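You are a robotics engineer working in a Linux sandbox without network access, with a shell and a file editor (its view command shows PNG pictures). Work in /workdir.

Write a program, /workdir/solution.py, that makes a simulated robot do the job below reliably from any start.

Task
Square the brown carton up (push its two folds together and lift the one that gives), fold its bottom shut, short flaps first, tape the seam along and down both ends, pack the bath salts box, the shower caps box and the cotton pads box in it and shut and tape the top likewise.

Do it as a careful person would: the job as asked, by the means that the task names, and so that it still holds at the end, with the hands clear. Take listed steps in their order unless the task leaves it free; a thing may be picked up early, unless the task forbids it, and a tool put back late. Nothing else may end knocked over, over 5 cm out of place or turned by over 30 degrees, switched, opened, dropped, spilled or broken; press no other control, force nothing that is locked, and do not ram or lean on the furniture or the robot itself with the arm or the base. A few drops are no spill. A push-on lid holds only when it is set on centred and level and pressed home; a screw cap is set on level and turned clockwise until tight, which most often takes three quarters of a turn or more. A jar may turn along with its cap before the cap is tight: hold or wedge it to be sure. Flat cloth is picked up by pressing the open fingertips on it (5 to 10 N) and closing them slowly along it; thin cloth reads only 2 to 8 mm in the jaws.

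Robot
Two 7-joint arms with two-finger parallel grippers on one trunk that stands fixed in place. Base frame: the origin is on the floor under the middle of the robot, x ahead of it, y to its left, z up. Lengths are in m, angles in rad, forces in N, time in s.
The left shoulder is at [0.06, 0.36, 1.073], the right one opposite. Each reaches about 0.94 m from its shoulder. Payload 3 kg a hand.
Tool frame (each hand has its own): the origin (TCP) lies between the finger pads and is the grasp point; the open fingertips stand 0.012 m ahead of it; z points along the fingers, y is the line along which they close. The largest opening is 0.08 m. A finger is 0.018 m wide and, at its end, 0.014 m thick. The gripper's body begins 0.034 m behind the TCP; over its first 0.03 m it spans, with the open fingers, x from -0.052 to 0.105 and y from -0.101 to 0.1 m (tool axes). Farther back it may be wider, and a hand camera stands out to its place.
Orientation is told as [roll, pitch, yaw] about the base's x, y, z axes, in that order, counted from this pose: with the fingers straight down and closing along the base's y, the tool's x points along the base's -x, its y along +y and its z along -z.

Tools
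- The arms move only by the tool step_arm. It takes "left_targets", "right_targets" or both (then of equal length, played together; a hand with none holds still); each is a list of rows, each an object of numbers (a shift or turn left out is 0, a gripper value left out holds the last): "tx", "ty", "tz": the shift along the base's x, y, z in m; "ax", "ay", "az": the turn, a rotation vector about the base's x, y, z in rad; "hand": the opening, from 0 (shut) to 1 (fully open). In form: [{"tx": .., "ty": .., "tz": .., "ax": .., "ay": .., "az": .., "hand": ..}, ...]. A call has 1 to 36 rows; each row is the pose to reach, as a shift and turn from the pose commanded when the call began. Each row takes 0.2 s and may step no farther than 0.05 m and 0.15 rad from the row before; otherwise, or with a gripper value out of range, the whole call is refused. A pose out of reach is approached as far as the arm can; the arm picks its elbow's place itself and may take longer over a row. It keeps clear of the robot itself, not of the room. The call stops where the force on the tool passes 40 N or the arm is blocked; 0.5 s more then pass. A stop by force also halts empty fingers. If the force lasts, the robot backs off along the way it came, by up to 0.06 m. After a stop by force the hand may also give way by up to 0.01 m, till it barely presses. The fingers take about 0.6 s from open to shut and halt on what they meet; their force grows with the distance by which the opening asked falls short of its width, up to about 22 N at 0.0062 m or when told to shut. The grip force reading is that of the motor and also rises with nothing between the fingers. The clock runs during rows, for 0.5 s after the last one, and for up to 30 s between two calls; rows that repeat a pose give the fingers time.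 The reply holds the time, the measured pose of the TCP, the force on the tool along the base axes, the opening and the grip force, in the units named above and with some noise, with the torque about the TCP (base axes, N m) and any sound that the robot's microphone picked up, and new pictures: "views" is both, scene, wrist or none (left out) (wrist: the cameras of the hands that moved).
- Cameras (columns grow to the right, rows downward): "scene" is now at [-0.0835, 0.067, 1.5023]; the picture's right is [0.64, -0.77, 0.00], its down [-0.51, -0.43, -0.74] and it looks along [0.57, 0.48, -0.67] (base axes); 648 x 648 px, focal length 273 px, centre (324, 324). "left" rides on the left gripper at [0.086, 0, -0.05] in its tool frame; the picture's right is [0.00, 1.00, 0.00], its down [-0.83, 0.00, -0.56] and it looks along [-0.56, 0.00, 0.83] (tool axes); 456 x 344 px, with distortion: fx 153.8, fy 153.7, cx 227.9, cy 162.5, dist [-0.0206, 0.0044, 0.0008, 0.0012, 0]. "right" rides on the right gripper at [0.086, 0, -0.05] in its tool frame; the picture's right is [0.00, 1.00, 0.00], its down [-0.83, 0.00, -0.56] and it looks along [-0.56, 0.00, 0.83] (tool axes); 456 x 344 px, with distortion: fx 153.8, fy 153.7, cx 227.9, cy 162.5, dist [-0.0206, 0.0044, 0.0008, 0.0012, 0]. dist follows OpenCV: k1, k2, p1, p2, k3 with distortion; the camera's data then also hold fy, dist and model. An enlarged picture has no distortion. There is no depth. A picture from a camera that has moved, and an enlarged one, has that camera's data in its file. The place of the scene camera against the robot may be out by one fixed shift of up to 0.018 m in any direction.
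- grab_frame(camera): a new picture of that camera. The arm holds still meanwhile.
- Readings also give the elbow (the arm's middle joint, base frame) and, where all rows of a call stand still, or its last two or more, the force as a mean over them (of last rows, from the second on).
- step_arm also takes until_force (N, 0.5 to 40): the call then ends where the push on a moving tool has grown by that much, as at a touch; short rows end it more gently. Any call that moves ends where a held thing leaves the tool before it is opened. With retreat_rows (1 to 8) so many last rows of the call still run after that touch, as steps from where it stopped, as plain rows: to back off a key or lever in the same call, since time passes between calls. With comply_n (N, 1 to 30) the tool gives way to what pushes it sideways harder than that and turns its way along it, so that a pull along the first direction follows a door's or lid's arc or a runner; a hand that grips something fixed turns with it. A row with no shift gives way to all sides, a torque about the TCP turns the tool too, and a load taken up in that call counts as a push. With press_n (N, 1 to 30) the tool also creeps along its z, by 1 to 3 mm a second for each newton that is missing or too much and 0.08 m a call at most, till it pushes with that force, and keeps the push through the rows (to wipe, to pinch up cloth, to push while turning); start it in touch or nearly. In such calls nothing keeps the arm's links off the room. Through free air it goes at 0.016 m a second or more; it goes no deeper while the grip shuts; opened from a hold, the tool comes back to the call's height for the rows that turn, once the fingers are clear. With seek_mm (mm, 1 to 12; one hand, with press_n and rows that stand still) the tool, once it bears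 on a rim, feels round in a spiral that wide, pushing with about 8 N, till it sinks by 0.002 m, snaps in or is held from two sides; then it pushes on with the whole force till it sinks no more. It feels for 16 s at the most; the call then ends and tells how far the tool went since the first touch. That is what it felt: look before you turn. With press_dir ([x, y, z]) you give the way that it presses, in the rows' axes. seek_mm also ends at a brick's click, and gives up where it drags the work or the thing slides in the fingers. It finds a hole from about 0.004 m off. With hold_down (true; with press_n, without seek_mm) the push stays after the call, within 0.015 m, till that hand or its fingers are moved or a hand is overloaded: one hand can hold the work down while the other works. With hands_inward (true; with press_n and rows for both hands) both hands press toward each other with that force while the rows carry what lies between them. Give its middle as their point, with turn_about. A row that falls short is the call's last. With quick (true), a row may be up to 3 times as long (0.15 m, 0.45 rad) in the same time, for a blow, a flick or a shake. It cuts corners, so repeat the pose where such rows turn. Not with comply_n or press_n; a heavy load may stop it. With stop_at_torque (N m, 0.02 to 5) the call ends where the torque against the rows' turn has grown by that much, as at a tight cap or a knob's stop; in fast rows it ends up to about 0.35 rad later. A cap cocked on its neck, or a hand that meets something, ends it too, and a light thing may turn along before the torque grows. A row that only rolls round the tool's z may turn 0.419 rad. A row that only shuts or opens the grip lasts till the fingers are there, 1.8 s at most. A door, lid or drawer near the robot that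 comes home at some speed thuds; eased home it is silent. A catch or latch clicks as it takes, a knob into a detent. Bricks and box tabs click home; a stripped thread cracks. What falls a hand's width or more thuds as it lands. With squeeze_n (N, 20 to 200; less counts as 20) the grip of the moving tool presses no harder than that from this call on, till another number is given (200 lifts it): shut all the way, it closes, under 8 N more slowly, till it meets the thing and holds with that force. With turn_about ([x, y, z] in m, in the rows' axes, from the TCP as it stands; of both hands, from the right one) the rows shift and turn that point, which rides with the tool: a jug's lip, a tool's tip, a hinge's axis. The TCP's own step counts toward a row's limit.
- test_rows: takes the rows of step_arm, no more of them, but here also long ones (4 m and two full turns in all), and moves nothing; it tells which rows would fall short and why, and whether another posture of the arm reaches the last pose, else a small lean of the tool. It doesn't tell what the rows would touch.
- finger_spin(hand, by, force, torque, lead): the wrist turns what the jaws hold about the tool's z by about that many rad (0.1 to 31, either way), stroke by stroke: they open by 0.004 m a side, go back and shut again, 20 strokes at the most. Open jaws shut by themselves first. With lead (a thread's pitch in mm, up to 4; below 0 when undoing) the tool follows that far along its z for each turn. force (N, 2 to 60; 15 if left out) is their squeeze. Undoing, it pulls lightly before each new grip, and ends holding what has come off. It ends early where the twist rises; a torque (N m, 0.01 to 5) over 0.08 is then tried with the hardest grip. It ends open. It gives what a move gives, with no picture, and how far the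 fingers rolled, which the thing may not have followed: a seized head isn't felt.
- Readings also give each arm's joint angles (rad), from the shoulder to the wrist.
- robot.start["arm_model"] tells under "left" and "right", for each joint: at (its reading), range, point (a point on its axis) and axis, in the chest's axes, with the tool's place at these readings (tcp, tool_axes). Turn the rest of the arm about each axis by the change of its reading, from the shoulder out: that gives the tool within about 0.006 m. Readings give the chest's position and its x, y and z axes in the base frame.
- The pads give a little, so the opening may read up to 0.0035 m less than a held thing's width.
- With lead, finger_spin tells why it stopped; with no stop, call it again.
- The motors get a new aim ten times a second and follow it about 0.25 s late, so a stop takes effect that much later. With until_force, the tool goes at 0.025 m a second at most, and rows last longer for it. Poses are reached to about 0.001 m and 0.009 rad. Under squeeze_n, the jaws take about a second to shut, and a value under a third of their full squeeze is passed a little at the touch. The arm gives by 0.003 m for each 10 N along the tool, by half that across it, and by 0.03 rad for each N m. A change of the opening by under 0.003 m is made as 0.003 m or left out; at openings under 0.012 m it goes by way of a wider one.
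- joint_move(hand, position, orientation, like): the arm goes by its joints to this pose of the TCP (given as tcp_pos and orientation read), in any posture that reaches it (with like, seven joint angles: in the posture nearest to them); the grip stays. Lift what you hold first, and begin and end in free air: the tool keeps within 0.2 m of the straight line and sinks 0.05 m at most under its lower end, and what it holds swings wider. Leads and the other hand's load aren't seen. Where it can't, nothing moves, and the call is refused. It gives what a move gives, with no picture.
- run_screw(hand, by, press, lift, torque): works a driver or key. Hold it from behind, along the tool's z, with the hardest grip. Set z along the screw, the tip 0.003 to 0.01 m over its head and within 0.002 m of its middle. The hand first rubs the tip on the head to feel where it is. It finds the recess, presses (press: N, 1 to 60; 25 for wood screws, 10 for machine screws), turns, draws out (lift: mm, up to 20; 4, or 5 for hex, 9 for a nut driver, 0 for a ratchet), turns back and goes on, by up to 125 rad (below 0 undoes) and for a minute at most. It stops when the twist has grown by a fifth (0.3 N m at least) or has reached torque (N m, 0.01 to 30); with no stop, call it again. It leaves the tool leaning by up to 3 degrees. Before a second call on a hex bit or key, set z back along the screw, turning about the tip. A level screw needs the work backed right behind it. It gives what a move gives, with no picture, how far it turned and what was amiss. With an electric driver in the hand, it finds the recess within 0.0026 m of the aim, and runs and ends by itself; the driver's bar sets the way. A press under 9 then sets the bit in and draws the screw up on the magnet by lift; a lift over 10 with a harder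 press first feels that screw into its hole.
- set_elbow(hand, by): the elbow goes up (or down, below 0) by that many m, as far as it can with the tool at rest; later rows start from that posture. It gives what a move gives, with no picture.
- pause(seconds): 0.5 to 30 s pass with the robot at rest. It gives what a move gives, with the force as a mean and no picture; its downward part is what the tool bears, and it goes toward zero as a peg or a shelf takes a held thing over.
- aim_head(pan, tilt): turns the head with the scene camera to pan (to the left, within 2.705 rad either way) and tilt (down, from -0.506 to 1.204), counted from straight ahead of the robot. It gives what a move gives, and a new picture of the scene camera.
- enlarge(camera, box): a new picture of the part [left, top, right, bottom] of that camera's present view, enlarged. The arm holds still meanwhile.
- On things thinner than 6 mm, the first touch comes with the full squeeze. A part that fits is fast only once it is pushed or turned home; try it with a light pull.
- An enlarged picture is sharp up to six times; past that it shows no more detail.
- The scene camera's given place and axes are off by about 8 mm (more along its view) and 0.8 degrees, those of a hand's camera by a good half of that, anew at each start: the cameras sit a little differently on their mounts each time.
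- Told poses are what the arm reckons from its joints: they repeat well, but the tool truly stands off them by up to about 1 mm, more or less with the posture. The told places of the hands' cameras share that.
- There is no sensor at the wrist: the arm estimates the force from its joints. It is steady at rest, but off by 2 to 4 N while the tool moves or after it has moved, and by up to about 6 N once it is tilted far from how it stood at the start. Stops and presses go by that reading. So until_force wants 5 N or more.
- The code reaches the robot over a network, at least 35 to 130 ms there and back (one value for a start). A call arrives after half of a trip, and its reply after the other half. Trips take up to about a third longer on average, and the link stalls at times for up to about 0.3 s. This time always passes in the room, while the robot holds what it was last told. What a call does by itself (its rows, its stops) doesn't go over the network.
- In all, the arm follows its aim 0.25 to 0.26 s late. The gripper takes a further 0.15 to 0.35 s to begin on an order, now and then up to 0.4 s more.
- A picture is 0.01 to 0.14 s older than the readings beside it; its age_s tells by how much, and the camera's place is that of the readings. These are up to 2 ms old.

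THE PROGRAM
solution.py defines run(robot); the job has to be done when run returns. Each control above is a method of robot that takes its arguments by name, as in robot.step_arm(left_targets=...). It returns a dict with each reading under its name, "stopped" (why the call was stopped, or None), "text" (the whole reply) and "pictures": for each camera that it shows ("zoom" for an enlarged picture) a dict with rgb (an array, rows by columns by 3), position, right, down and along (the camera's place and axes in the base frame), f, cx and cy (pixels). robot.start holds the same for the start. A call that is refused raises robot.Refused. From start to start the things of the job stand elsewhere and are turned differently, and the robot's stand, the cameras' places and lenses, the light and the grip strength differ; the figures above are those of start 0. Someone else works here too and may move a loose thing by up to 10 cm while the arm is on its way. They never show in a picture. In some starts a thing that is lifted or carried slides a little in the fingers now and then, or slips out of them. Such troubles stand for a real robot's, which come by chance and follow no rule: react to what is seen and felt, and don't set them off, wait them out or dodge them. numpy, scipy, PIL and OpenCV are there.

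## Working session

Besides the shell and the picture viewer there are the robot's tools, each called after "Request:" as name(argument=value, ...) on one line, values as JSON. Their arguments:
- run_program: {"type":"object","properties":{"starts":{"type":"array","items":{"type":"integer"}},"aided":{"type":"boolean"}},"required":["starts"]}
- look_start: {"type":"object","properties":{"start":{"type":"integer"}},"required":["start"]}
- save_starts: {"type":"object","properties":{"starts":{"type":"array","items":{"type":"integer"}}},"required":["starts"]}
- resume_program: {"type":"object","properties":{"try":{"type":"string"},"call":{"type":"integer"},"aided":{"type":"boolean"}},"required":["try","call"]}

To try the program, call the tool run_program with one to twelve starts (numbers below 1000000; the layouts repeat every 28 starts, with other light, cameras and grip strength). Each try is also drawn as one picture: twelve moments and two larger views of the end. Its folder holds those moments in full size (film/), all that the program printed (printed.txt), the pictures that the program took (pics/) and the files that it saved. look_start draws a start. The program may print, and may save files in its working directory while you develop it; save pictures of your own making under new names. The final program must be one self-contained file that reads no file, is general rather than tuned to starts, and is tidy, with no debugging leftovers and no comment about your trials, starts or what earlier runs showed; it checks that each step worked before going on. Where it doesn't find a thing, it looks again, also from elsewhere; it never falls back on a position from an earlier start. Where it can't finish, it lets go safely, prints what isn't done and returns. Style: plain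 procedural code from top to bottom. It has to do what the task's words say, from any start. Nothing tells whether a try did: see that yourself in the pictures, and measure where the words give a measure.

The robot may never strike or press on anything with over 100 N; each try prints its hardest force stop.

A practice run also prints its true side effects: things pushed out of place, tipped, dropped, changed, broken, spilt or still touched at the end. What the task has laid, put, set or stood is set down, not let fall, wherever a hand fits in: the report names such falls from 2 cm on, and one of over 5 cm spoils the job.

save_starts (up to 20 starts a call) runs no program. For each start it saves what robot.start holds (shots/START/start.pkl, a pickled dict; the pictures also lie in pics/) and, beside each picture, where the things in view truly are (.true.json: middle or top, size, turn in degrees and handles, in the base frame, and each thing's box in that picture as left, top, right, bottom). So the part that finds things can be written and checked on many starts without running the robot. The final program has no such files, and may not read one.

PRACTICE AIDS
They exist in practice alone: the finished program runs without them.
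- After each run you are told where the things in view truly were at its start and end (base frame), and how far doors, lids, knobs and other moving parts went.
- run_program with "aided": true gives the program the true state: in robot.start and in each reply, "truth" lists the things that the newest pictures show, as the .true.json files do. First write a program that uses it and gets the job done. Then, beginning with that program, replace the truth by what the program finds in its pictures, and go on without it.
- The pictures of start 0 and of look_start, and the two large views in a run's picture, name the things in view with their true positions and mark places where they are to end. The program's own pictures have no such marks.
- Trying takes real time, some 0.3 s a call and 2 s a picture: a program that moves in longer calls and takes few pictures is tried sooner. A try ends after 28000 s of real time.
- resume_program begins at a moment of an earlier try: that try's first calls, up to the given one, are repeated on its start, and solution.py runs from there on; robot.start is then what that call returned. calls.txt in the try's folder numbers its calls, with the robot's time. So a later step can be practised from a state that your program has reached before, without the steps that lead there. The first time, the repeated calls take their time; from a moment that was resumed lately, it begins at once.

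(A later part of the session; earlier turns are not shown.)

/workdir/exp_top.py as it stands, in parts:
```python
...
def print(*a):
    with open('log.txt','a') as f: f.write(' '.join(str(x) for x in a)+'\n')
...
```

View /workdir/pics/m.png

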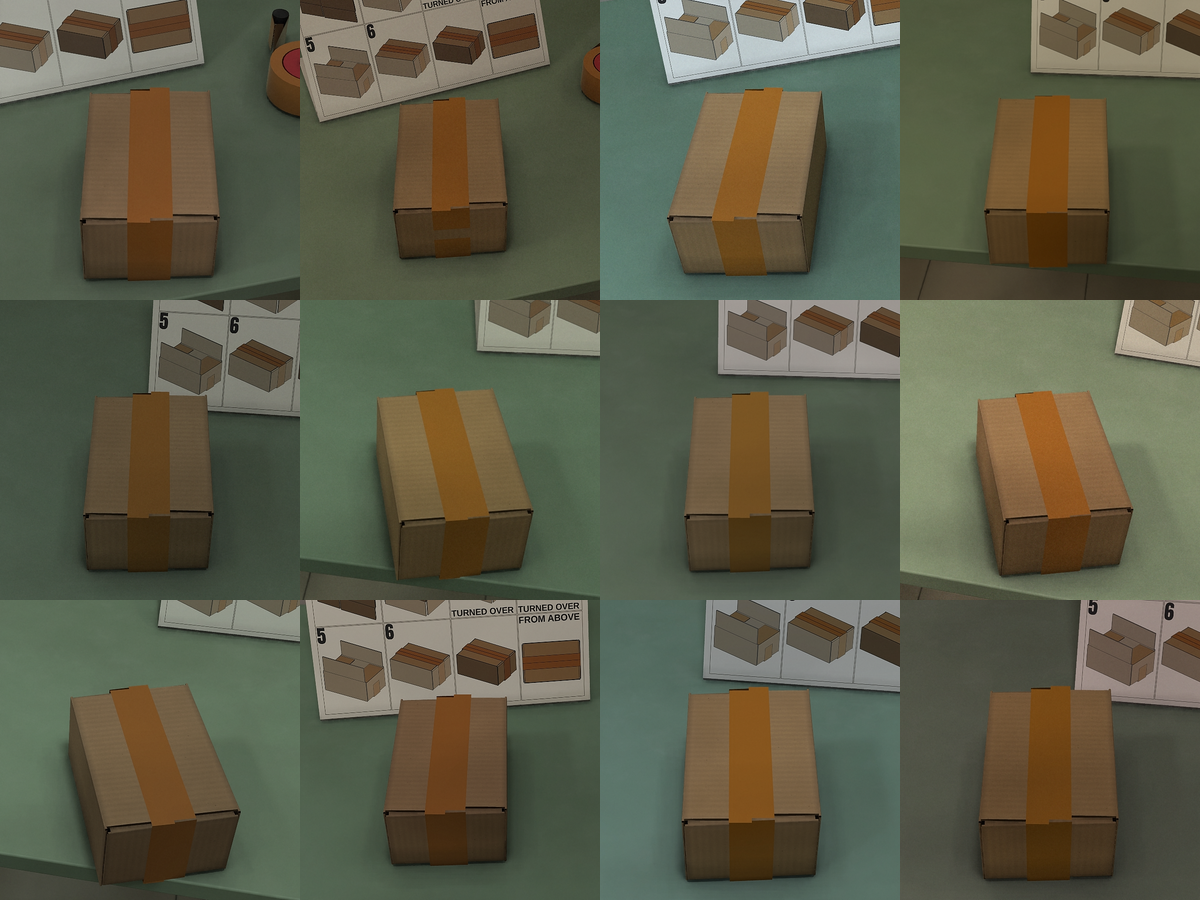

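```bash
cd /workdir && python3 odd.py runs/115_start140 runs/115_start142 runs/115_start144; for s in 140 142 144; do echo == $s; cat runs/115_start$s/printed.txt; ls runs/115_start$s; done
```

```text
runs/115_start140
   61 x3 after 60 pick_box:777 L(687,-24,815) f(-1,0,-1) o53.1/18 R(430,-501,1161) f(-1,1,0) o23.7/0 w178 b:0,0,0,0 t:0,0,0,0
   69 x1 after 61 park_box:787 L(575,300,811) f(-1,0,-1) o53.1/18 R(430,-501,1162) f(1,-1,0) o23.7/0 w178 b:0,0,0,0 t:0,0,0,0
   71 x1 after 62 park_box:788 L(575,301,795) f(0,0,1) o53.1/18 R(430,-501,1162) f(1,0,0) o23.7/0 w178 b:0,0,0,0 t:0,0,0,0
   74 x2 after 64 withdraw:255 L(500,380,1099) f(0,0,-1) o72.0/0 R(430,-500,1162) f(1,1,-1) o23.7/0 w178 b:0,0,0,0 t:0,0,0,0
   342 x1 after 339 roll_to:1238 L(673,47,861) f(0,2,16) o48.0/0 R(344,5,855) f(-6,0,0) o21.9/32 w93 b:89,89,90,90 t:90,90,90,
runs/115_start142
   55 x9 after 55 pick_box:762 L(687,-25,905) f(-1,0,0) o73.2/0 R(430,-500,1162) f(-2,0,0) o23.7/0 w178 b:0,0,0,0 t:0,0,0,0
   73 x1 after 60 pick_box:777 L(687,-24,815) f(-1,0,-1) o53.1/18 R(430,-501,1161) f(-1,1,0) o23.7/0 w178 b:0,0,0,0 t:0,0,0,0
   79 x1 after 61 park_box:787 L(575,300,811) f(-1,0,-1) o53.1/18 R(430,-501,1162) f(1,-1,0) o23.7/0 w178 b:0,0,0,0 t:0,0,0,0
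   82 x2 after 62 park_box:788 L(575,301,795) f(0,0,1) o53.1/18 R(430,-501,1162) f(1,0,0) o23.7/0 w178 b:0,0,0,0 t:0,0,0,0
   85 x1 after 63 park_box:789 L(575,299,794) f(0,-1,0) o72.0/0 R(430,-501,1162) f(1,0,0) o23.7/0 w178 b:0,0,0,0 t:0,0,0,0
   105 x10 after 78 withdraw:255 L(500,380,1098) f(0,-1,-1) o68.4/0 R(430,-500,1162) f(0,1,2) o23.7/0 w178 b:0,0,0,0 t:0,0,0,0
   120 x1 after None
   122 x1 after None
   125 x1 after 87 centre_blank:833 L(500,380,1098) f(0,0,-1) o68.4/0 R(608,-260,772) f(-5,0,11) o39.9/0 w178 b:0,0,0,0 t:0,0,
   127 x1 after 88 centre_blank:833 L(500,380,1098) f(-1,-1,0) o68.4/0 R(632,-86,772) f(2,-4,11) o40.2/1 w178 b:0,0,0,0 t:0,0,
   211 x1 after 161 roll_to:1238 L(564,-2,928) f(-4,0,19) o78.6/0 R(781,0,1045) f(4,0,-3) o21.9/31 w93 b:90,94,90,90 t:0,0,1,0
   279 x3 after 224 pick_box:762 L(520,400,884) f(0,0,0) o70.2/0 R(500,-380,1099) f(1,-1,-1) o80.1/0 w93 b:90,92,90,90 t:0,0,-
   283 x2 after 224 pick_box:762 L(520,400,884) f(0,0,0) o70.2/0 R(500,-380,1099) f(1,-1,-1) o80.1/0 w93 b:90,92,90,90 t:0,0,-
   307 x1 after 244 pick_box:773 L(565,301,798) f(0,0,1) o52.5/17 R(500,-380,1098) f(0,0,0) o80.1/0 w93 b:90,92,90,90 t:0,0,-4
   309 x1 after 245 pick_box:777 L(566,300,818) f(0,0,-1) o52.5/17 R(500,-380,1098) f(1,0,-2) o80.1/0 w93 b:90,92,90,90 t:0,0,
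   314 x1 after 246 put_in:1419 L(599,251,927) f(-1,0,1) o50.4/0 R(500,-380,1098) f(1,0,-2) o80.1/0 w93 b:90,92,90,90 t:0,0,-4
   316 x4 after 247 withdraw:255 L(500,380,1098) f(-1,0,0) o50.4/0 R(500,-380,1098) f(0,-2,1) o80.1/0 w93 b:90,92,90,90 t:0,0,
   325 x7 after 247 withdraw:255 L(500,380,1098) f(-1,0,0) o50.4/0 R(500,-380,1098) f(0,-2,1) o80.1/0 w93 b:90,92,90,90 t:0,0,
   416 x1 after 328 roll_to:1238 L(562,-1,858) f(-4,1,22) o78.9/0 R(780,-2,1004) f(4,-1,-2) o21.9/32 w93 b:89,89,90,90 t:89,89
runs/115_start144
   69 x10 after 64 withdraw:255 L(500,380,1099) f(0,0,-1) o72.0/0 R(430,-500,1162) f(1,1,-1) o23.7/0 w178 b:0,0,0,0 t:0,0,0,0
   158 x11 after 139 withdraw:255 L(500,380,1098) f(-1,0,0) o80.1/0 R(500,-380,1099) f(0,1,-1) o79.8/0 w93 b:90,94,49,49 t:0,0,
   175 x8 after 142 take_handle:1062 L(500,380,1098) f(-1,0,0) o80.1/0 R(672,-660,912) f(-1,0,0) o47.7/0 w93 b:90,94,49,49 t:0
   187 x1 after 144 grip_handle:1070 L(500,380,1098) f(-1,0,-1) o80.1/0 R(694,-601,822) f(1,0,1) o47.7/0 w93 b:90,94,49,49 t:0
   193 x2 after 149 grip_handle:1075 L(500,380,1098) f(-1,0,0) o80.1/0 R(703,-599,772) f(2,-1,-1) o22.2/10 w93 b:90,94,49,49 t
   197 x10 after 151 lay_strip:1262 L(501,380,1098) f(-1,-1,0) o80.1/0 R(703,-599,802) f(1,1,-6) o21.9/32 w93 b:90,94,49,49 t:0
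   405 x1 after 339 roll_to:1238 L(673,47,861) f(0,2,16) o48.0/0 R(344,5,855) f(-6,0,0) o21.9/32 w93 b:89,89,90,90 t:90,90,90,
== 140
The carton is packed, and taped at the bottom and the top.
calls.txt
film
film.png
pics
printed.txt
solution.py
== 142
The carton is packed, and taped at the bottom and the top.
calls.txt
film
film.png
pics
printed.txt
solution.py
== 144
The carton is packed, and taped at the bottom and the top.
calls.txt
film
film.png
pics
printed.txt
solution.py
```

```bash
cd /workdir && sed -n '55,80p;330,352p' runs/115_start140/calls.txt; grep -n "def roll_to" -A75 solution.py | head -170
```

```text
55 67.1 s step_arm
56 67.2 s enlarge
57 68.6 s step_arm
58 71.2 s step_arm
59 72.8 s step_arm
60 73.8 s step_arm
61 77.3 s step_arm
62 80.8 s step_arm
63 80.9 s grab_frame
64 81.1 s enlarge
65 81.4 s enlarge
66 81.8 s enlarge
67 85.2 s step_arm
68 88.8 s step_arm
69 90.7 s step_arm
70 92.3 s step_arm
71 98.7 s step_arm
72 100.1 s step_arm
73 103.7 s step_arm
74 107.5 s step_arm
75 108.6 s set_elbow
76 110.0 s step_arm
77 111.2 s set_elbow
78 111.3 s enlarge
79 111.6 s enlarge
80 111.9 s grab_frame
330 691.2 s step_arm
331 693.7 s step_arm
332 696.3 s step_arm
333 697.7 s step_arm
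334 699.3 s step_arm
335 706.4 s step_arm
336 710.4 s step_arm
337 712.2 s step_arm
338 715.4 s step_arm
339 721.6 s step_arm
340 723.0 s step_arm
341 725.4 s step_arm
342 726.2 s step_arm
343 730.7 s step_arm
344 733.0 s step_arm
345 734.6 s step_arm
346 739.0 s step_arm
347 740.1 s set_elbow
348 740.3 s grab_frame
349 748.1 s step_arm
350 754.1 s step_arm
351 756.1 s step_arm
352 757.4 s step_arm
1230:def roll_to(end, *points, step=0.005):
1231-    """Lead the roller through (x, z, slant) points. Tells what was heard on the way."""
1232-    way = []
1233-    for point in points:
1234-        count = 1 + int(abs(point[2] - job.roller[2]) / 3)
1235-        way += [gun_pose(end, *one) for one in np.linspace(job.roller, point, count + 1)[1:]]
1236-        job.roller = point
1237-    job.heard = ""
1238-    move(right=way, step=step, swing=0.06)
1239-    return job.heard
1240-
1241-
1242-def tape_wall(end, side, heights, slant, pushes):
1243-    """Press the roller on an end wall, harder until the tape is heard to pull. Tells at how many heights it was."""
1244-    taken = 0
1245-    for z in heights:
1246-        pulled = False
1247-        while not pulled:
1248-            pulled = "rip" in roll_to(end, (side * (WALL - pushes[0]), z, slant), step=0.003)
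1249-            if pulled or len(pushes) == 1:
1250-                break
1251-            pushes = pushes[1:]
1252-        taken += pulled
1253-    return taken
1254-
1255-
1256-def lay_strip(end):
1257-    """Run one strip up the far wall, along the seam and down the near wall and cut it. Tells whether it took."""
1258-    def upright(x, out):
1259-        return outward("right", gun_pose(end, x, 0.1 - RIM[end], 0), out, 0)
1260-
1261-    job.roller = (WALL + 0.018, min(-0.04, 0.1 - RIM[end]), 0)
1262-    move(right=raised(job.aim["right"], 0.03), step=0.005)
1263-    move(right=[raised(job.aim["right"], 0.03), gun_level(), upright(0.02, 0.22)], step=0.02, swing=0.06)
1264-    lift_elbow("right")
1265-    find_held_gun()
1266-    move(right=[upright(job.roller[0], 0.125), gun_pose(end, *job.roller)], step=0.02, swing=0.06)
1267-    holding = job.carton @ tips(-0.07, 0, RIM[end] - 0.008)
1268-    move([raised(holding, 0.13), raised(holding, 0.07)], jaws=1)
1269-    move(raised(holding, 0.015), step=0.008)
1270-    move(holding, step=0.003)
1271-
1272-    roll_to(end, (WALL + 0.008, -0.04, 0))
1273-    if follow_slide():
1274-        return False
1275-    far = tape_wall(end, 1, (-0.04, -0.012), 0, (0.008, 0.012, 0.016, 0.02))
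1276-    over, on = ROLLER_RADIUS + 0.008, ROLLER_RADIUS - 0.003
1277-    roll_to(end, (WALL + 0.002, -0.006, 0), (WALL, over, 0), (0.102, over, 0), step=0.008)
1278-    if "rip" not in roll_to(end, (0.102, on, 0), (0.075, on, 0), step=0.004) and not far:
1279-        return False
1280-    move(raised(holding, 0.06), step=0.015)
1281-    move(outward("left", holding, 0.2, 0.06))
1282-    roll_to(end, (-0.04, on, 10))
1283-    holding = shift(*0.04 * job.carton[:3, 0]) @ at_long_flap(end, "left", 90, 45, 0.032)
1284-    move([outward("left", holding, 0.1, 0.07), raised(holding, 0.02)], jaws=0.6)
1285-    move(raised(holding, -0.009), step=0.005)
1286-    roll_to(end, (-0.104, on, 10))
1287-    roll_to(end, (-0.112, over, 15), (-WALL - 0.008, over, 50), (-WALL - 0.008, -0.014, 85), step=0.012)
1288-    near = tape_wall(end, -1, (-0.014, -0.04), 85, (0.003, 0.005, 0.007, 0.01))
1289-
1290-    heard = roll_to(end, (-WALL - 0.001, -0.04, 85), (-WALL - 0.001, -0.04, 33), step=0.012)
1291-    if "snap" not in heard:
1292-        heard += roll_to(end, (-WALL, -0.04, 25))
1293-    heard += roll_to(end, (-WALL - 0.025, -0.03, 33), (-WALL - 0.025, 0.06, 33), step=0.015)
1294-    return far == near == 2 and "snap" in heard
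1295-
1296-
1297-def centre_carton(end, taped):
1298-    """Find the folded carton. If it has been knocked off its place, slide it back between both hands."""
1299-    for _ in range(3):
1300-        job.carton = find_carton(job.carton, end, short=90, long=90 if taped else 60)[0]
1301-        in_reach = overreach(job.carton) < overreach(lengthwise()) + 0.015
1302-        if close_to(job.carton, lengthwise(), 0.035) and (taped or in_reach):
1303-            return
1304-        start, goal = (raised(pose, RIM[end] - 0.03) for pose in (job.carton, lengthwise()))
1305-        move_both([clamp(raised(start, 0.12), 0.14, 0, 45), clamp(start, 0.105, 0, 45)], jaws=1, step=0.03)
```

```bash
cd /workdir && sed -n 1,330p solution.py
```

```text
"""Set up a flat carton, tape its bottom, pack three boxes into it, then shut and tape its top.

Lengths are in metres, angles in degrees, poses are 4 x 4 matrices in the base frame.
Things are found by fitting their known shapes to their colours in the scene camera,
which is first calibrated on the two hands. The table's height is found by touch.
"""
import itertools
import re
from contextlib import suppress
from types import SimpleNamespace

import cv2
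import numpy as np
from scipy.optimize import least_squares, minimize
from scipy.spatial.transform import Rotation

X, Y, Z = np.eye(3)
CUBE = np.array(list(itertools.product((-0.5, 0.5), repeat=3)))

# The robot.
SIDE = {"left": 1, "right": -1}
DOWN = np.diag([-1.0, 1.0, -1.0, 1.0])      # fingers down, hand camera toward the robot
TIP = 0.012                                 # fingertips ahead of the TCP
WRIST = 0.2                                 # the wrist behind the TCP
FINGER = 0.009                              # half a finger's width
JAWS = 0.08                                 # largest opening
REACH = 0.775                               # from a shoulder, with the fingers down
FAR_REACH = 0.9                             # with the fingers leaning outward
CREEP = 0.002                               # a row's step at which a hand meets things softly
MARK = (0.0922, 0.0, -0.0659)               # middle of the hand camera's black housing
MARK_SIZE, MARK_TILT = 0.024, -34.2

# The carton. Its frame lies on the table, with x along the long walls.
LONG, SHORT, FLAP, CARD = 0.21, 0.14, 0.071, 0.004
BLANK = np.array([LONG + SHORT, 0.238, 0.013])     # folded flat
RIM = {"bottom": 0.167, "top": 0.098}       # height of the long flaps' hinges with that end up

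# The boxes.
BOXES = {
    "bath salts box": (0.085, 0.05, 0.05),
    "shower caps box": (0.09, 0.052, 0.032),
    "cotton pads box": (0.08, 0.054, 0.054),
}

# The tape gun. Its frame lies in its middle, with x toward the nose and z up as it lies.
GUN_HEIGHT = 0.0295
ROLL, ROLL_RADIUS = np.array([0.037, 0.009, 0.0]), 0.054
ROLLER, ROLLER_RADIUS = np.array([0.141, -0.05, 0.0]), 0.0125
HANDLE, HANDLE_SIZE = np.array([-0.0887, -0.016, 0.002]), (0.1274, 0.018, 0.029)
GUN_GRASP = np.array([[-1, 0, 0, -0.026], [0, 1, 0, -0.016], [0, 0, -1, -0.001], [0, 0, 0, 1]])
GUN_TAIL = np.array([[-1, 0, 0, -0.13], [0, 1, 0, -0.016], [0, 0, -1, 0.002], [0, 0, 0, 1]])

# Tints as (log red/green, log blue/green), counted from the table's own.
TINTS = {
    (0.0, 0.0): "table",
    (0.14, 0.16): "white",
    (0.35, -0.16): "carton",
    (0.27, 0.58): "bath salts box",
    (-0.6, 0.16): "shower caps box",
    (0.48, 0.26): "cotton pads box",
    (1.15, 0.04): "tape gun",
    (1.15, -0.5): "tape gun",
    (0.59, -0.65): "tape",
    (0.59, -1.1): "tape",
}

job = SimpleNamespace()                     # the robot, and what has been measured so far


class Trouble(Exception):
    """A step did not work."""


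class Slipped(Trouble):
    """A thing has left the hand that held it."""


# ---------------------------------------------------------------- geometry

def sin(angle):
    return np.sin(np.radians(angle))


def cos(angle):
    return np.cos(np.radians(angle))


def wrap(angle, period=360):
    return (angle + period / 2) % period - period / 2


def rigid(point, rotation):
    pose = np.eye(4)
    pose[:3, :3], pose[:3, 3] = rotation, point
    return pose


def shift(x=0.0, y=0.0, z=0.0):
    return rigid((x, y, z), np.eye(3))


def turn(axis, angle):
    return rigid((0, 0, 0), Rotation.from_rotvec(np.multiply(axis, angle), degrees=True).as_matrix())


def level(x, y, z, yaw):
    return shift(x, y, z) @ turn(Z, yaw)


def inverse(pose):
    return np.linalg.inv(pose)


def apply(pose, points):
    return np.asarray(points, float) @ pose[:3, :3].T + pose[:3, 3]


def heading(pose):
    return np.degrees(np.arctan2(pose[1, 0], pose[0, 0]))


def change(start, end):
    """The shift and the rotation vector (rad) that lead from one pose to another."""
    return end[:3, 3] - start[:3, 3], Rotation.from_matrix(end[:3, :3] @ start[:3, :3].T).as_rotvec()


def close_to(pose, goal, distance):
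    return np.all(np.linalg.norm(change(pose, goal), axis=1) < (distance, 0.2))


def between(start, end, part):
    way, swing = change(start, end)
    return rigid(start[:3, 3] + way * part, Rotation.from_rotvec(swing * part).as_matrix() @ start[:3, :3])


def raised(pose, height):
    return shift(z=height) @ pose


def tips(x, y, z, yaw=0.0, lean=0.0):
    """The tool's pose with its fingertips at a point; a positive lean lowers the hand camera."""
    return level(x, y, z, yaw) @ turn(Y, -lean) @ DOWN @ shift(z=-TIP)


def from_shoulder(hand, points):
    return np.asarray(points)[..., :2] - (0.06, 0.36 * SIDE[hand])


def stretch(hand, points):
    return np.linalg.norm(from_shoulder(hand, points), axis=-1)


def away(hand, point):
    """The level direction from a shoulder to a point."""
    return np.append(from_shoulder(hand, point), 0) / stretch(hand, point)


# ---------------------------------------------------------------- motion

def call(control, **arguments):
    try:
        reply = getattr(job.robot, control)(**arguments)
    except job.robot.Refused as refusal:
        raise Trouble(f"{control} was refused: {refusal}") from refusal
    if "left_tcp_pos" in reply:
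        job.reading = reply
    job.heard += " ".join(line for line in reply["text"].splitlines() if line.startswith("heard"))
    return reply


def measured(hand):
    rotation = Rotation.from_euler("xyz", job.reading[hand + "_orientation"]).as_matrix()
    return rigid(job.reading[hand + "_tcp_pos"], rotation) @ DOWN


def force(hand):
    return np.array(job.reading[hand + "_force"])


def opening(hand):
    return job.reading[hand + "_opening"]


def gripping(hand):
    return job.reading[hand + "_finger_force"] > 4 and opening(hand) > 0.015


def move(left=None, right=None, jaws=None, step=0.04, swing=0.13, spare=2, **options):
    """Lead one hand or both through poses, in step. Tells whether a touch ended the move.

    step (m) and swing (rad) are the most that one row may cover. After a jolt on meeting or on leaving
    something hard, or when a load has slid but is still held, a move goes on `spare` times.
    """
    ways = {hand: [job.aim[hand], *np.reshape(way, (-1, 4, 4))]
            for hand, way in zip(SIDE, (left, right)) if way is not None}
    loaded = [hand for hand in ways if jaws is None and gripping(hand)]
    poses = []
    for leg in range(max(len(way) for way in ways.values()) - 1):
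        legs = {hand: (way + way[-1:] * (leg + 1))[leg:leg + 2] for hand, way in ways.items()}
        sizes = np.linalg.norm([change(*ends) for ends in legs.values()], axis=2) / (step, swing)
        count = max(1, int(np.ceil(sizes.max() - 1e-6)))
        poses += [{hand: between(*ends, (i + 1) / count) for hand, ends in legs.items()} for i in range(count)]
    for first in range(0, len(poses), 36):
        part = poses[first:first + 36]
        targets = {hand + "_targets": [row(job.aim[hand], pose[hand], jaws) for pose in part] for hand in ways}
        reply = call("step_arm", **targets, **options)
        job.aim.update(part[-1])
        if reply["stopped"] or "out of reach" in reply["text"]:
            take_bearings(ways)
            why = reply["stopped"] or "a pose is out of reach"
            if not all(map(gripping, loaded)):
                raise Slipped(why)
            stop, meeting = re.search(r"row (\d+).*(passed its limit|left the tool)", why), step <= 0.012
            if "as much as was asked" in why or ("passed its limit" in why and "until_force" in options):
                return True
            if not (stop and spare and (meeting or stop[1] == "1" or stop[2] == "left the tool")):
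                raise Trouble(why)
            rest = {hand: [pose[hand] for pose in poses[first + int(stop[1]) - 1:]] for hand in ways}
            return move(**rest, jaws=jaws, step=CREEP if meeting else step, swing=swing, spare=spare - 1, **options)
    return False


def row(start, end, jaws):
    values = dict(zip(("tx", "ty", "tz", "ax", "ay", "az"), np.concatenate(change(start, end)).tolist()))
    return values if jaws is None else {**values, "hand": float(jaws)}


def move_both(pairs, **options):
    """Lead both hands through (left, right) pairs of poses."""
    return move(*zip(*pairs), **options)


def move_one(hand, way, **options):
    return move(**{hand: way}, **options)


def set_jaws(hand, jaws, **options):
    move_one(hand, job.aim[hand], jaws=jaws, step=0.01, **options)


def take_bearings(hands):
    """Count further moves from the measured poses; the hands must be at rest and touch nothing."""
    job.aim.update({hand: measured(hand) for hand in hands})


def lift_elbow(hand):
    """Bring an elbow back up if it has sunk to one side."""
    wrist, elbow = from_shoulder(hand, [apply(job.aim[hand], -WRIST * Z), job.reading[hand + "_elbow"]])
    if abs(np.linalg.det([wrist, elbow])) > 0.07 * np.linalg.norm(wrist):
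        call("set_elbow", hand=hand, by=0.2)


def withdraw(rests):
    """Take hands up and then to poses of rest, with their elbows up and out of the scene camera's view."""
    move(**{hand: [raised(job.aim[hand], max(0.0, job.table + 0.27 - job.aim[hand][2, 3])), rest, rest, rest]
            for hand, rest in rests.items()})
    for hand in rests:
        lift_elbow(hand)
    take_bearings(rests)


def stand_aside(hands=tuple(SIDE)):
    withdraw({hand: job.spot @ tips(-0.13, 0.38 * SIDE[hand], 0.34) for hand in hands})


def clear_view():
    withdraw({hand: tips(0.43, 0.5 * side, 1.15) for hand, side in SIDE.items()})


# ---------------------------------------------------------------- vision

def corrected(picture, error):
    """The picture with its camera shifted by error[:3] and turned by error[3:] (rad)."""
    rotation = Rotation.from_rotvec(error[3:])
    axes = {axis: rotation.apply(picture[axis]) for axis in ("right", "down", "along")}
    return {**picture, **axes, "position": picture["position"] + error[:3]}


def project(picture, points):
    sights = np.asarray(points) - picture["position"]
    flat = np.stack([sights @ picture["right"], sights @ picture["down"]], -1) / (sights @ picture["along"])[..., None]
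    return flat * picture["f"] + (picture["cx"], picture["cy"])


def photograph(control, camera, **arguments):
    """A new picture; the scene camera's place is corrected by its calibration."""
    (picture,) = call(control, camera=camera, **arguments)["pictures"].values()
    return {**corrected(picture, job.camera_error * (camera == "scene")), "camera": camera}


def look_round(camera="scene"):
    job.overview[camera] = photograph("grab_frame", camera)
    return job.overview[camera]


def look_at(point, radius, camera="scene"):
    """An enlarged picture of what lies within a radius of a point."""
    whole = job.overview[camera]
    size = np.array(whole["rgb"].shape[1::-1])
    depth = (point - whole["position"]) @ whole["along"]
    half = np.clip(radius * whole["f"] / depth, size.max() / 12, size.min() / 2)
    middle = np.clip(project(whole, point), half, size - half)
    return photograph("enlarge", camera, box=np.concatenate([middle - half, middle + half]).tolist())


def sample(picture, values, points):
    """What a map of the picture's size holds where a grid of points appears."""
    pixels = (project(picture, points) - 0.5).astype(np.float32)
    return cv2.remap(values, pixels, None, cv2.INTER_LINEAR)


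def tint(picture):
    logs = np.log(cv2.GaussianBlur(picture["rgb"].astype(np.float32), (0, 0), 1.0) + 3)
    return logs[..., ::2] - logs[..., 1:2]


def evidence(picture, *names, rest=0.0):
    """A map that is 1 on the named things' colours, -1 on the table's and `rest` elsewhere."""
    tints = tint(picture) - job.table_tint[picture["camera"]]
    distances = np.linalg.norm(tints[:, :, None] - list(TINTS), axis=3)
    named = np.isin(list(TINTS.values()), names)[distances.argmin(2)]
    return np.float32(np.where(named, 1, np.where(distances[..., 0] < 0.1, -1, rest)))


def silhouette(picture, parts):
    """The mask of a shape, which is a list of convex parts given by their corners."""
    mask = np.zeros(picture["rgb"].shape[:2], np.uint8)
    for part in parts:
        corners = np.round((project(picture, part) - 0.5) * 16).astype(np.int32)
        cv2.fillConvexPoly(mask, cv2.convexHull(corners), 1, shift=4)
```

```bash
cd /workdir && cat > solution.py <<'E'
def run(robot):
    s=robot.start
    print('STOP',s.get('stopped'))
    print([l for l in s['text'].splitlines() if l.startswith(('heard','left_tcp','left_force','left_opening','right_tcp','right_force','right_open'))])
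E
grep -n "def pick_box" -A45 solution_115.py; python3 - <<'E'
ref=[l.split() for l in open('/workdir/runs/115_start140/calls.txt')]
t=0
out=[]
for l in ref:
    out.append('%s:%s%.1f'%(l[0],l[3][:2],float(l[1])-t)); t=float(l[1])
print(' '.join(out))
E
```

```text
750:def pick_box(name, depth, offset=0.0):
751-    """One go at a box with the left hand, the fingertips `depth` down its sides and `offset` from its middle.
752-
753-    Tells whether the box is in the hand. If not, it has moved or has been slid to a better place.
754-    """
755-    _, width, height = BOXES[name]
756-    box, wide = job.boxes[name], (width + 0.018) / JAWS
757-    beyond = stretch("left", box[:3, 3]) - REACH
758-    if beyond > 0.01:
759-        slide_box(name, -(beyond + 0.02) * away("left", box[:3, 3]))
760-        return False
761-    grasp = level(*box[:3, 3], wrap(heading(box) + 30, 180) - 30) @ tips(-offset, 0, height - depth)
762-    move(raised(grasp, 0.11), jaws=wide)
763-    moved = inverse(box) @ find_box(name, box)
764-    if np.linalg.norm(moved[:3, 3]) > 0.007 or abs(wrap(heading(moved), 180)) > 8:
765-        return False
766-    move([raised(grasp, 0.11), raised(grasp, 0.05)], step=0.03)
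767-    if move(grasp, step=0.005, until_force=8):
768-        stand_aside(["left"])
769-        job.boxes[name] = box = find_box(name, box)
770-        if hemmed_in(name):
771-            slide_box(name, -0.06 * np.sign(box[:2, 0] @ from_shoulder("left", box[:3, 3])) * box[:3, 0])
772-        return False
773-    set_jaws("left", (width - 0.004) / JAWS, squeeze_n=20)          # shut any farther, the jaws crush a light box
774-    if not gripping("left") or abs(opening("left") - width) > 0.006:
775-        set_jaws("left", wide)
776-        return False
777-    move(raised(grasp, 0.02), step=0.01)
778-    return True
779-
780-
781-def park_box(name, place):
782-    """One go at setting a box down at a place on the table."""
783-    depth = 0.018
784-    with suppress(Slipped):
785-        if pick_box(name, depth):
786-            down = level(*place, heading(job.spot)) @ tips(0, 0, BOXES[name][2] - depth)
787-            move([raised(job.aim["left"], 0.05), raised(down, 0.07), raised(down, 0.016)], step=0.03)
788-            move(down, step=0.004, until_force=8)
789-            set_jaws("left", (BOXES[name][1] + 0.018) / JAWS)
790-    stand_aside(["left"])
791-
792-
793-def make_room():
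794-    """Move the boxes that lie in the way, close together or out of reach to the left of the spot."""
795-    def astray(name):
1:ai1.1 2:st2.9 3:en0.2 4:en0.1 5:st2.4 6:en0.1 7:en0.1 8:st1.9 9:en0.1 10:en0.1 11:st2.0 12:en0.1 13:en0.1 14:st2.1 15:en0.1 16:en0.1 17:st2.0 18:en0.2 19:en0.1 20:st4.3 21:se1.3 22:se1.6 23:gr0.1 24:gr0.3 25:en0.3 26:st4.2 27:st4.8 28:st4.6 29:en0.1 30:gr0.6 31:gr0.2 32:gr0.2 33:gr0.2 34:en0.3 35:gr0.8 36:en0.3 37:gr0.4 38:en0.3 39:gr0.3 40:en0.2 41:st4.5 42:en0.1 43:st2.2 44:st2.6 45:st1.5 46:st1.0 47:st4.2 48:st1.5 49:st1.0 50:st3.2 51:en0.1 52:gr0.3 53:en0.3 54:en0.3 55:st3.1 56:en0.1 57:st1.4 58:st2.6 59:st1.6 60:st1.0 61:st3.5 62:st3.5 63:gr0.1 64:en0.2 65:en0.3 66:en0.4 67:st3.4 68:st3.6 69:st1.9 70:st1.6 71:st6.4 72:st1.4 73:st3.6 74:st3.8 75:se1.1 76:st1.4 77:se1.2 78:en0.1 79:en0.3 80:gr0.3 81:en0.3 82:st2.8 83:en0.1 84:st1.5 85:st2.6 86:st1.7 87:st1.0 88:st3.1 89:st1.5 90:st1.3 91:st3.6 92:en0.1 93:en0.3 94:gr0.4 95:en0.2 96:en0.3 97:gr0.4 98:en0.3 99:st4.2 100:st1.4 101:st4.0 102:st1.2 103:st4.0 104:en0.1 105:st4.5 106:st1.4 107:st1.8 108:st1.2 109:st4.8 110:en0.1 111:st4.2 112:st2.4 113:st3.1 114:st2.2 115:st4.2 116:st3.4 117:st1.4 118:st2.4 119:st3.5 120:pa10.6 121:st2.6 122:st4.2 123:en0.1 124:st4.2 125:st1.4 126:st1.4 127:st4.6 128:st1.2 129:st2.0 130:st5.0 131:en0.1 132:st2.9 133:st3.8 134:pa10.6 135:st2.2 136:st2.8 137:en0.1 138:st4.1 139:st2.2 140:st1.2 141:st4.4 142:st1.2 143:st1.2 144:st3.6 145:en0.1 146:st4.3 147:st3.6 148:st1.6 149:pa6.7 150:st1.8 151:st3.8 152:en0.1 153:en0.6 154:st2.8 155:en0.1 156:st2.3 157:st2.7 158:st1.0 159:st1.4 160:st0.8 161:st1.2 162:st1.0 163:st1.8 164:st7.9 165:st3.6 166:en0.1 167:st3.9 168:st3.0 169:st2.0 170:st1.6 171:st1.8 172:gr0.1 173:st1.9 174:st2.6 175:st2.4 176:st2.7 177:st1.4 178:st1.6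 179:st7.0 180:st4.0 181:st2.1 182:st3.2 183:st6.4 184:st1.4 185:st2.4 186:st4.4 187:st2.2 188:st1.6 189:st4.1 190:se1.5 191:gr0.1 192:st7.9 193:st6.2 194:st2.0 195:st1.2 196:st1.8 197:st3.5 198:en0.1 199:en0.6 200:en0.4 201:en0.6 202:st4.6 203:st2.6 204:st7.9 205:st1.4 206:st1.6 207:st2.5 208:st2.4 209:st4.6 210:en0.1 211:en0.6 212:en0.7 213:st3.8 214:st1.4 215:st2.8 216:pa1.6 217:st1.6 218:st4.0 219:en0.1 220:en0.6 221:st2.3 222:en0.1 223:st1.4 224:st2.6 225:st1.4 226:st1.0 227:st3.5 228:st2.2 229:st2.4 230:st2.1 231:st2.6 232:gr0.1 233:st1.9 234:st2.4 235:en0.1 236:en0.6 237:st2.2 238:en0.2 239:st1.4 240:st2.6 241:st1.8 242:st1.0 243:st4.1 244:st2.0 245:st2.4 246:st1.0 247:st2.4 248:gr0.1 249:st1.9 250:st2.4 251:en0.1 252:en0.6 253:st2.4 254:en0.2 255:st1.4 256:st2.7 257:st1.4 258:st1.0 259:st6.2 260:st2.2 261:st2.4 262:st2.3 263:st2.7 264:gr0.1 265:st3.2 266:st3.8 267:en0.1 268:st4.5 269:st2.8 270:st1.5 271:st4.6 272:en0.1 273:st4.3 274:st2.2 275:st1.5 276:st4.4 277:st1.4 278:st1.0 279:st3.8 280:en0.1 281:st3.1 282:st3.2 283:pa10.6 284:st1.8 285:st3.0 286:en0.1 287:st4.2 288:st2.2 289:st1.4 290:st4.4 291:st1.4 292:st1.1 293:st3.6 294:en0.1 295:st4.2 296:st3.7 297:st2.0 298:st3.8 299:st1.4 300:st1.2 301:st2.0 302:st3.8 303:st1.5 304:pa6.6 305:st1.8 306:st4.2 307:se2.0 308:en0.2 309:en0.4 310:st3.6 311:en0.1 312:st2.3 313:st3.3 314:st1.3 315:st1.4 316:st0.8 317:st1.2 318:st1.0 319:st1.8 320:st7.8 321:st3.5 322:en0.1 323:st3.7 324:st3.4 325:st2.0 326:st1.7 327:st1.0 328:gr0.1 329:st1.8 330:st2.6 331:st2.5 332:st2.6 333:st1.4 334:st1.6 335:st7.1 336:st4.0 337:st1.8 338:st3.2 339:st6.2 340:st1.4 341:st2.4 342:st0.8 343:st4.5 344:st2.3 345:st1.6 346:st4.4 347:se1.1 348:gr0.2 349:st7.8 350:st6.0 351:st2.0 352:st1.3 353:st1.8 354:st3.4 355:se1.0 356:en0.1 357:en0.6 358:en0.4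 359:en0.5 360:en0.2
```

Request:
resume_program(try="115_start140", call=60)

```text
start 140: the program ran to its end; ended at 74 s after 0 calls; force stops 0; side effects: bath salts is still touched; picture: runs/116_start140/film.png
truly, at the start (base frame, m): brown carton middle [0.727, -0.165, 0.74], turned -96.0 degrees; bath salts box middle [0.736, 0.06, 0.763], turned -44.0 degrees; brown carton inside top [0.685, -0.161, 0.812], turned -96.0 degrees; shower caps box middle [0.703, 0.252, 0.754], turned -98.0 degrees; cotton pads box middle [0.927, 0.142, 0.765], turned -1.0 degrees; brown carton back bottom flap middle [0.63, -0.296, 0.749], turned to 0.0 degrees (shut 90.0, open 0.0); brown carton back wall middle [0.713, -0.304, 0.749], turned to 178.0 degrees (shut 90.0, open 0.0); brown carton front bottom flap middle [0.643, -0.157, 0.74], turned to 0.0 degrees (shut 90.0, open 0.0); brown carton back top flap middle [0.797, -0.312, 0.749], turned to 0.0 degrees (shut 90.0, open 0.0); brown carton left bottom flap middle [0.651, -0.122, 0.746], turned to 0.0 degrees (shut 90.0, open 0.0); brown carton left wall middle [0.73, -0.13, 0.746], turned to 2.0 degrees (shut 90.0, open 0.0); brown carton front top flap middle [0.81, -0.173, 0.74], turned to 0.0 degrees (shut 90.0, open 0.0); red tape gun middle [0.801, -0.534, 0.767], turned 3.0 degrees; brown carton left top flap middle [0.81, -0.138, 0.746], turned to 0.0 degrees (shut 90.0, open 0.0)
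truly, at the end (base frame, m): brown carton middle [0.727, -0.165, 0.74], turned -96.0 degrees; bath salts box middle [0.737, 0.061, 0.783], turned -44.0 degrees; brown carton inside top [0.685, -0.161, 0.812], turned -96.0 degrees; shower caps box middle [0.64, 0.395, 0.754], turned 0.0 degrees; cotton pads box middle [0.927, 0.142, 0.765], turned -1.0 degrees; brown carton left wall middle [0.731, -0.13, 0.746], turned to 2.0 degrees (shut 90.0, open 0.0); brown carton left bottom flap middle [0.651, -0.122, 0.746], turned to 0.0 degrees (shut 90.0, open 0.0); brown carton left top flap middle [0.81, -0.138, 0.746], turned to 0.0 degrees (shut 90.0, open 0.0); brown carton front bottom flap middle [0.644, -0.156, 0.74], turned to 0.0 degrees (shut 90.0, open 0.0); brown carton front top flap middle [0.811, -0.173, 0.74], turned to 0.0 degrees (shut 90.0, open 0.0); leaflet middle [1.018, -0.18, 0.871], turned -94.0 degrees; brown carton back wall middle [0.713, -0.304, 0.749], turned to 178.0 degrees (shut 90.0, open 0.0); brown carton back bottom flap middle [0.63, -0.296, 0.749], turned to 0.0 degrees (shut 90.0, open 0.0); brown carton back top flap middle [0.797, -0.312, 0.749], turned to 0.0 degrees (shut 90.0, open 0.0)
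truly, parts that move: brown carton back bottom flap turns from 90 (shut) to 0 (open) degrees: 0 at the start, 0 to 0 on the way, 0 at the end; brown carton back wall turns from 90 (shut) to 0 (open) degrees: 178 at the start, 178 to 178 on the way, 178 at the end; brown carton front bottom flap turns from 90 (shut) to 0 (open) degrees: 0 at the start, 0 to 0 on the way, 0 at the end; brown carton back top flap turns from 90 (shut) to 0 (open) degrees: 0 at the start, 0 to 0 on the way, 0 at the end; brown carton left bottom flap turns from 90 (shut) to 0 (open) degrees: 0 at the start, 0 to 0 on the way, 0 at the end; brown carton left wall turns from 90 (shut) to 0 (open) degrees: 2 at the start, 2 to 2 on the way, 2 at the end; brown carton front top flap turns from 90 (shut) to 0 (open) degrees: 0 at the start, 0 to 0 on the way, 0 at the end; brown carton left top flap turns from 90 (shut) to 0 (open) degrees: 0 at the start, 0 to 0 on the way, 0 at the end
STOP None
['left_tcp_pos: [0.7379, 0.0603, 0.802]', 'left_force: [0.0, 0.3, -2.5]', 'left_opening: 0.0495', 'right_tcp_pos: [0.4295, -0.5, 1.1616]', 'right_force: [1.4, 1.1, 0.7]', 'right_opening: 0.0238']
```

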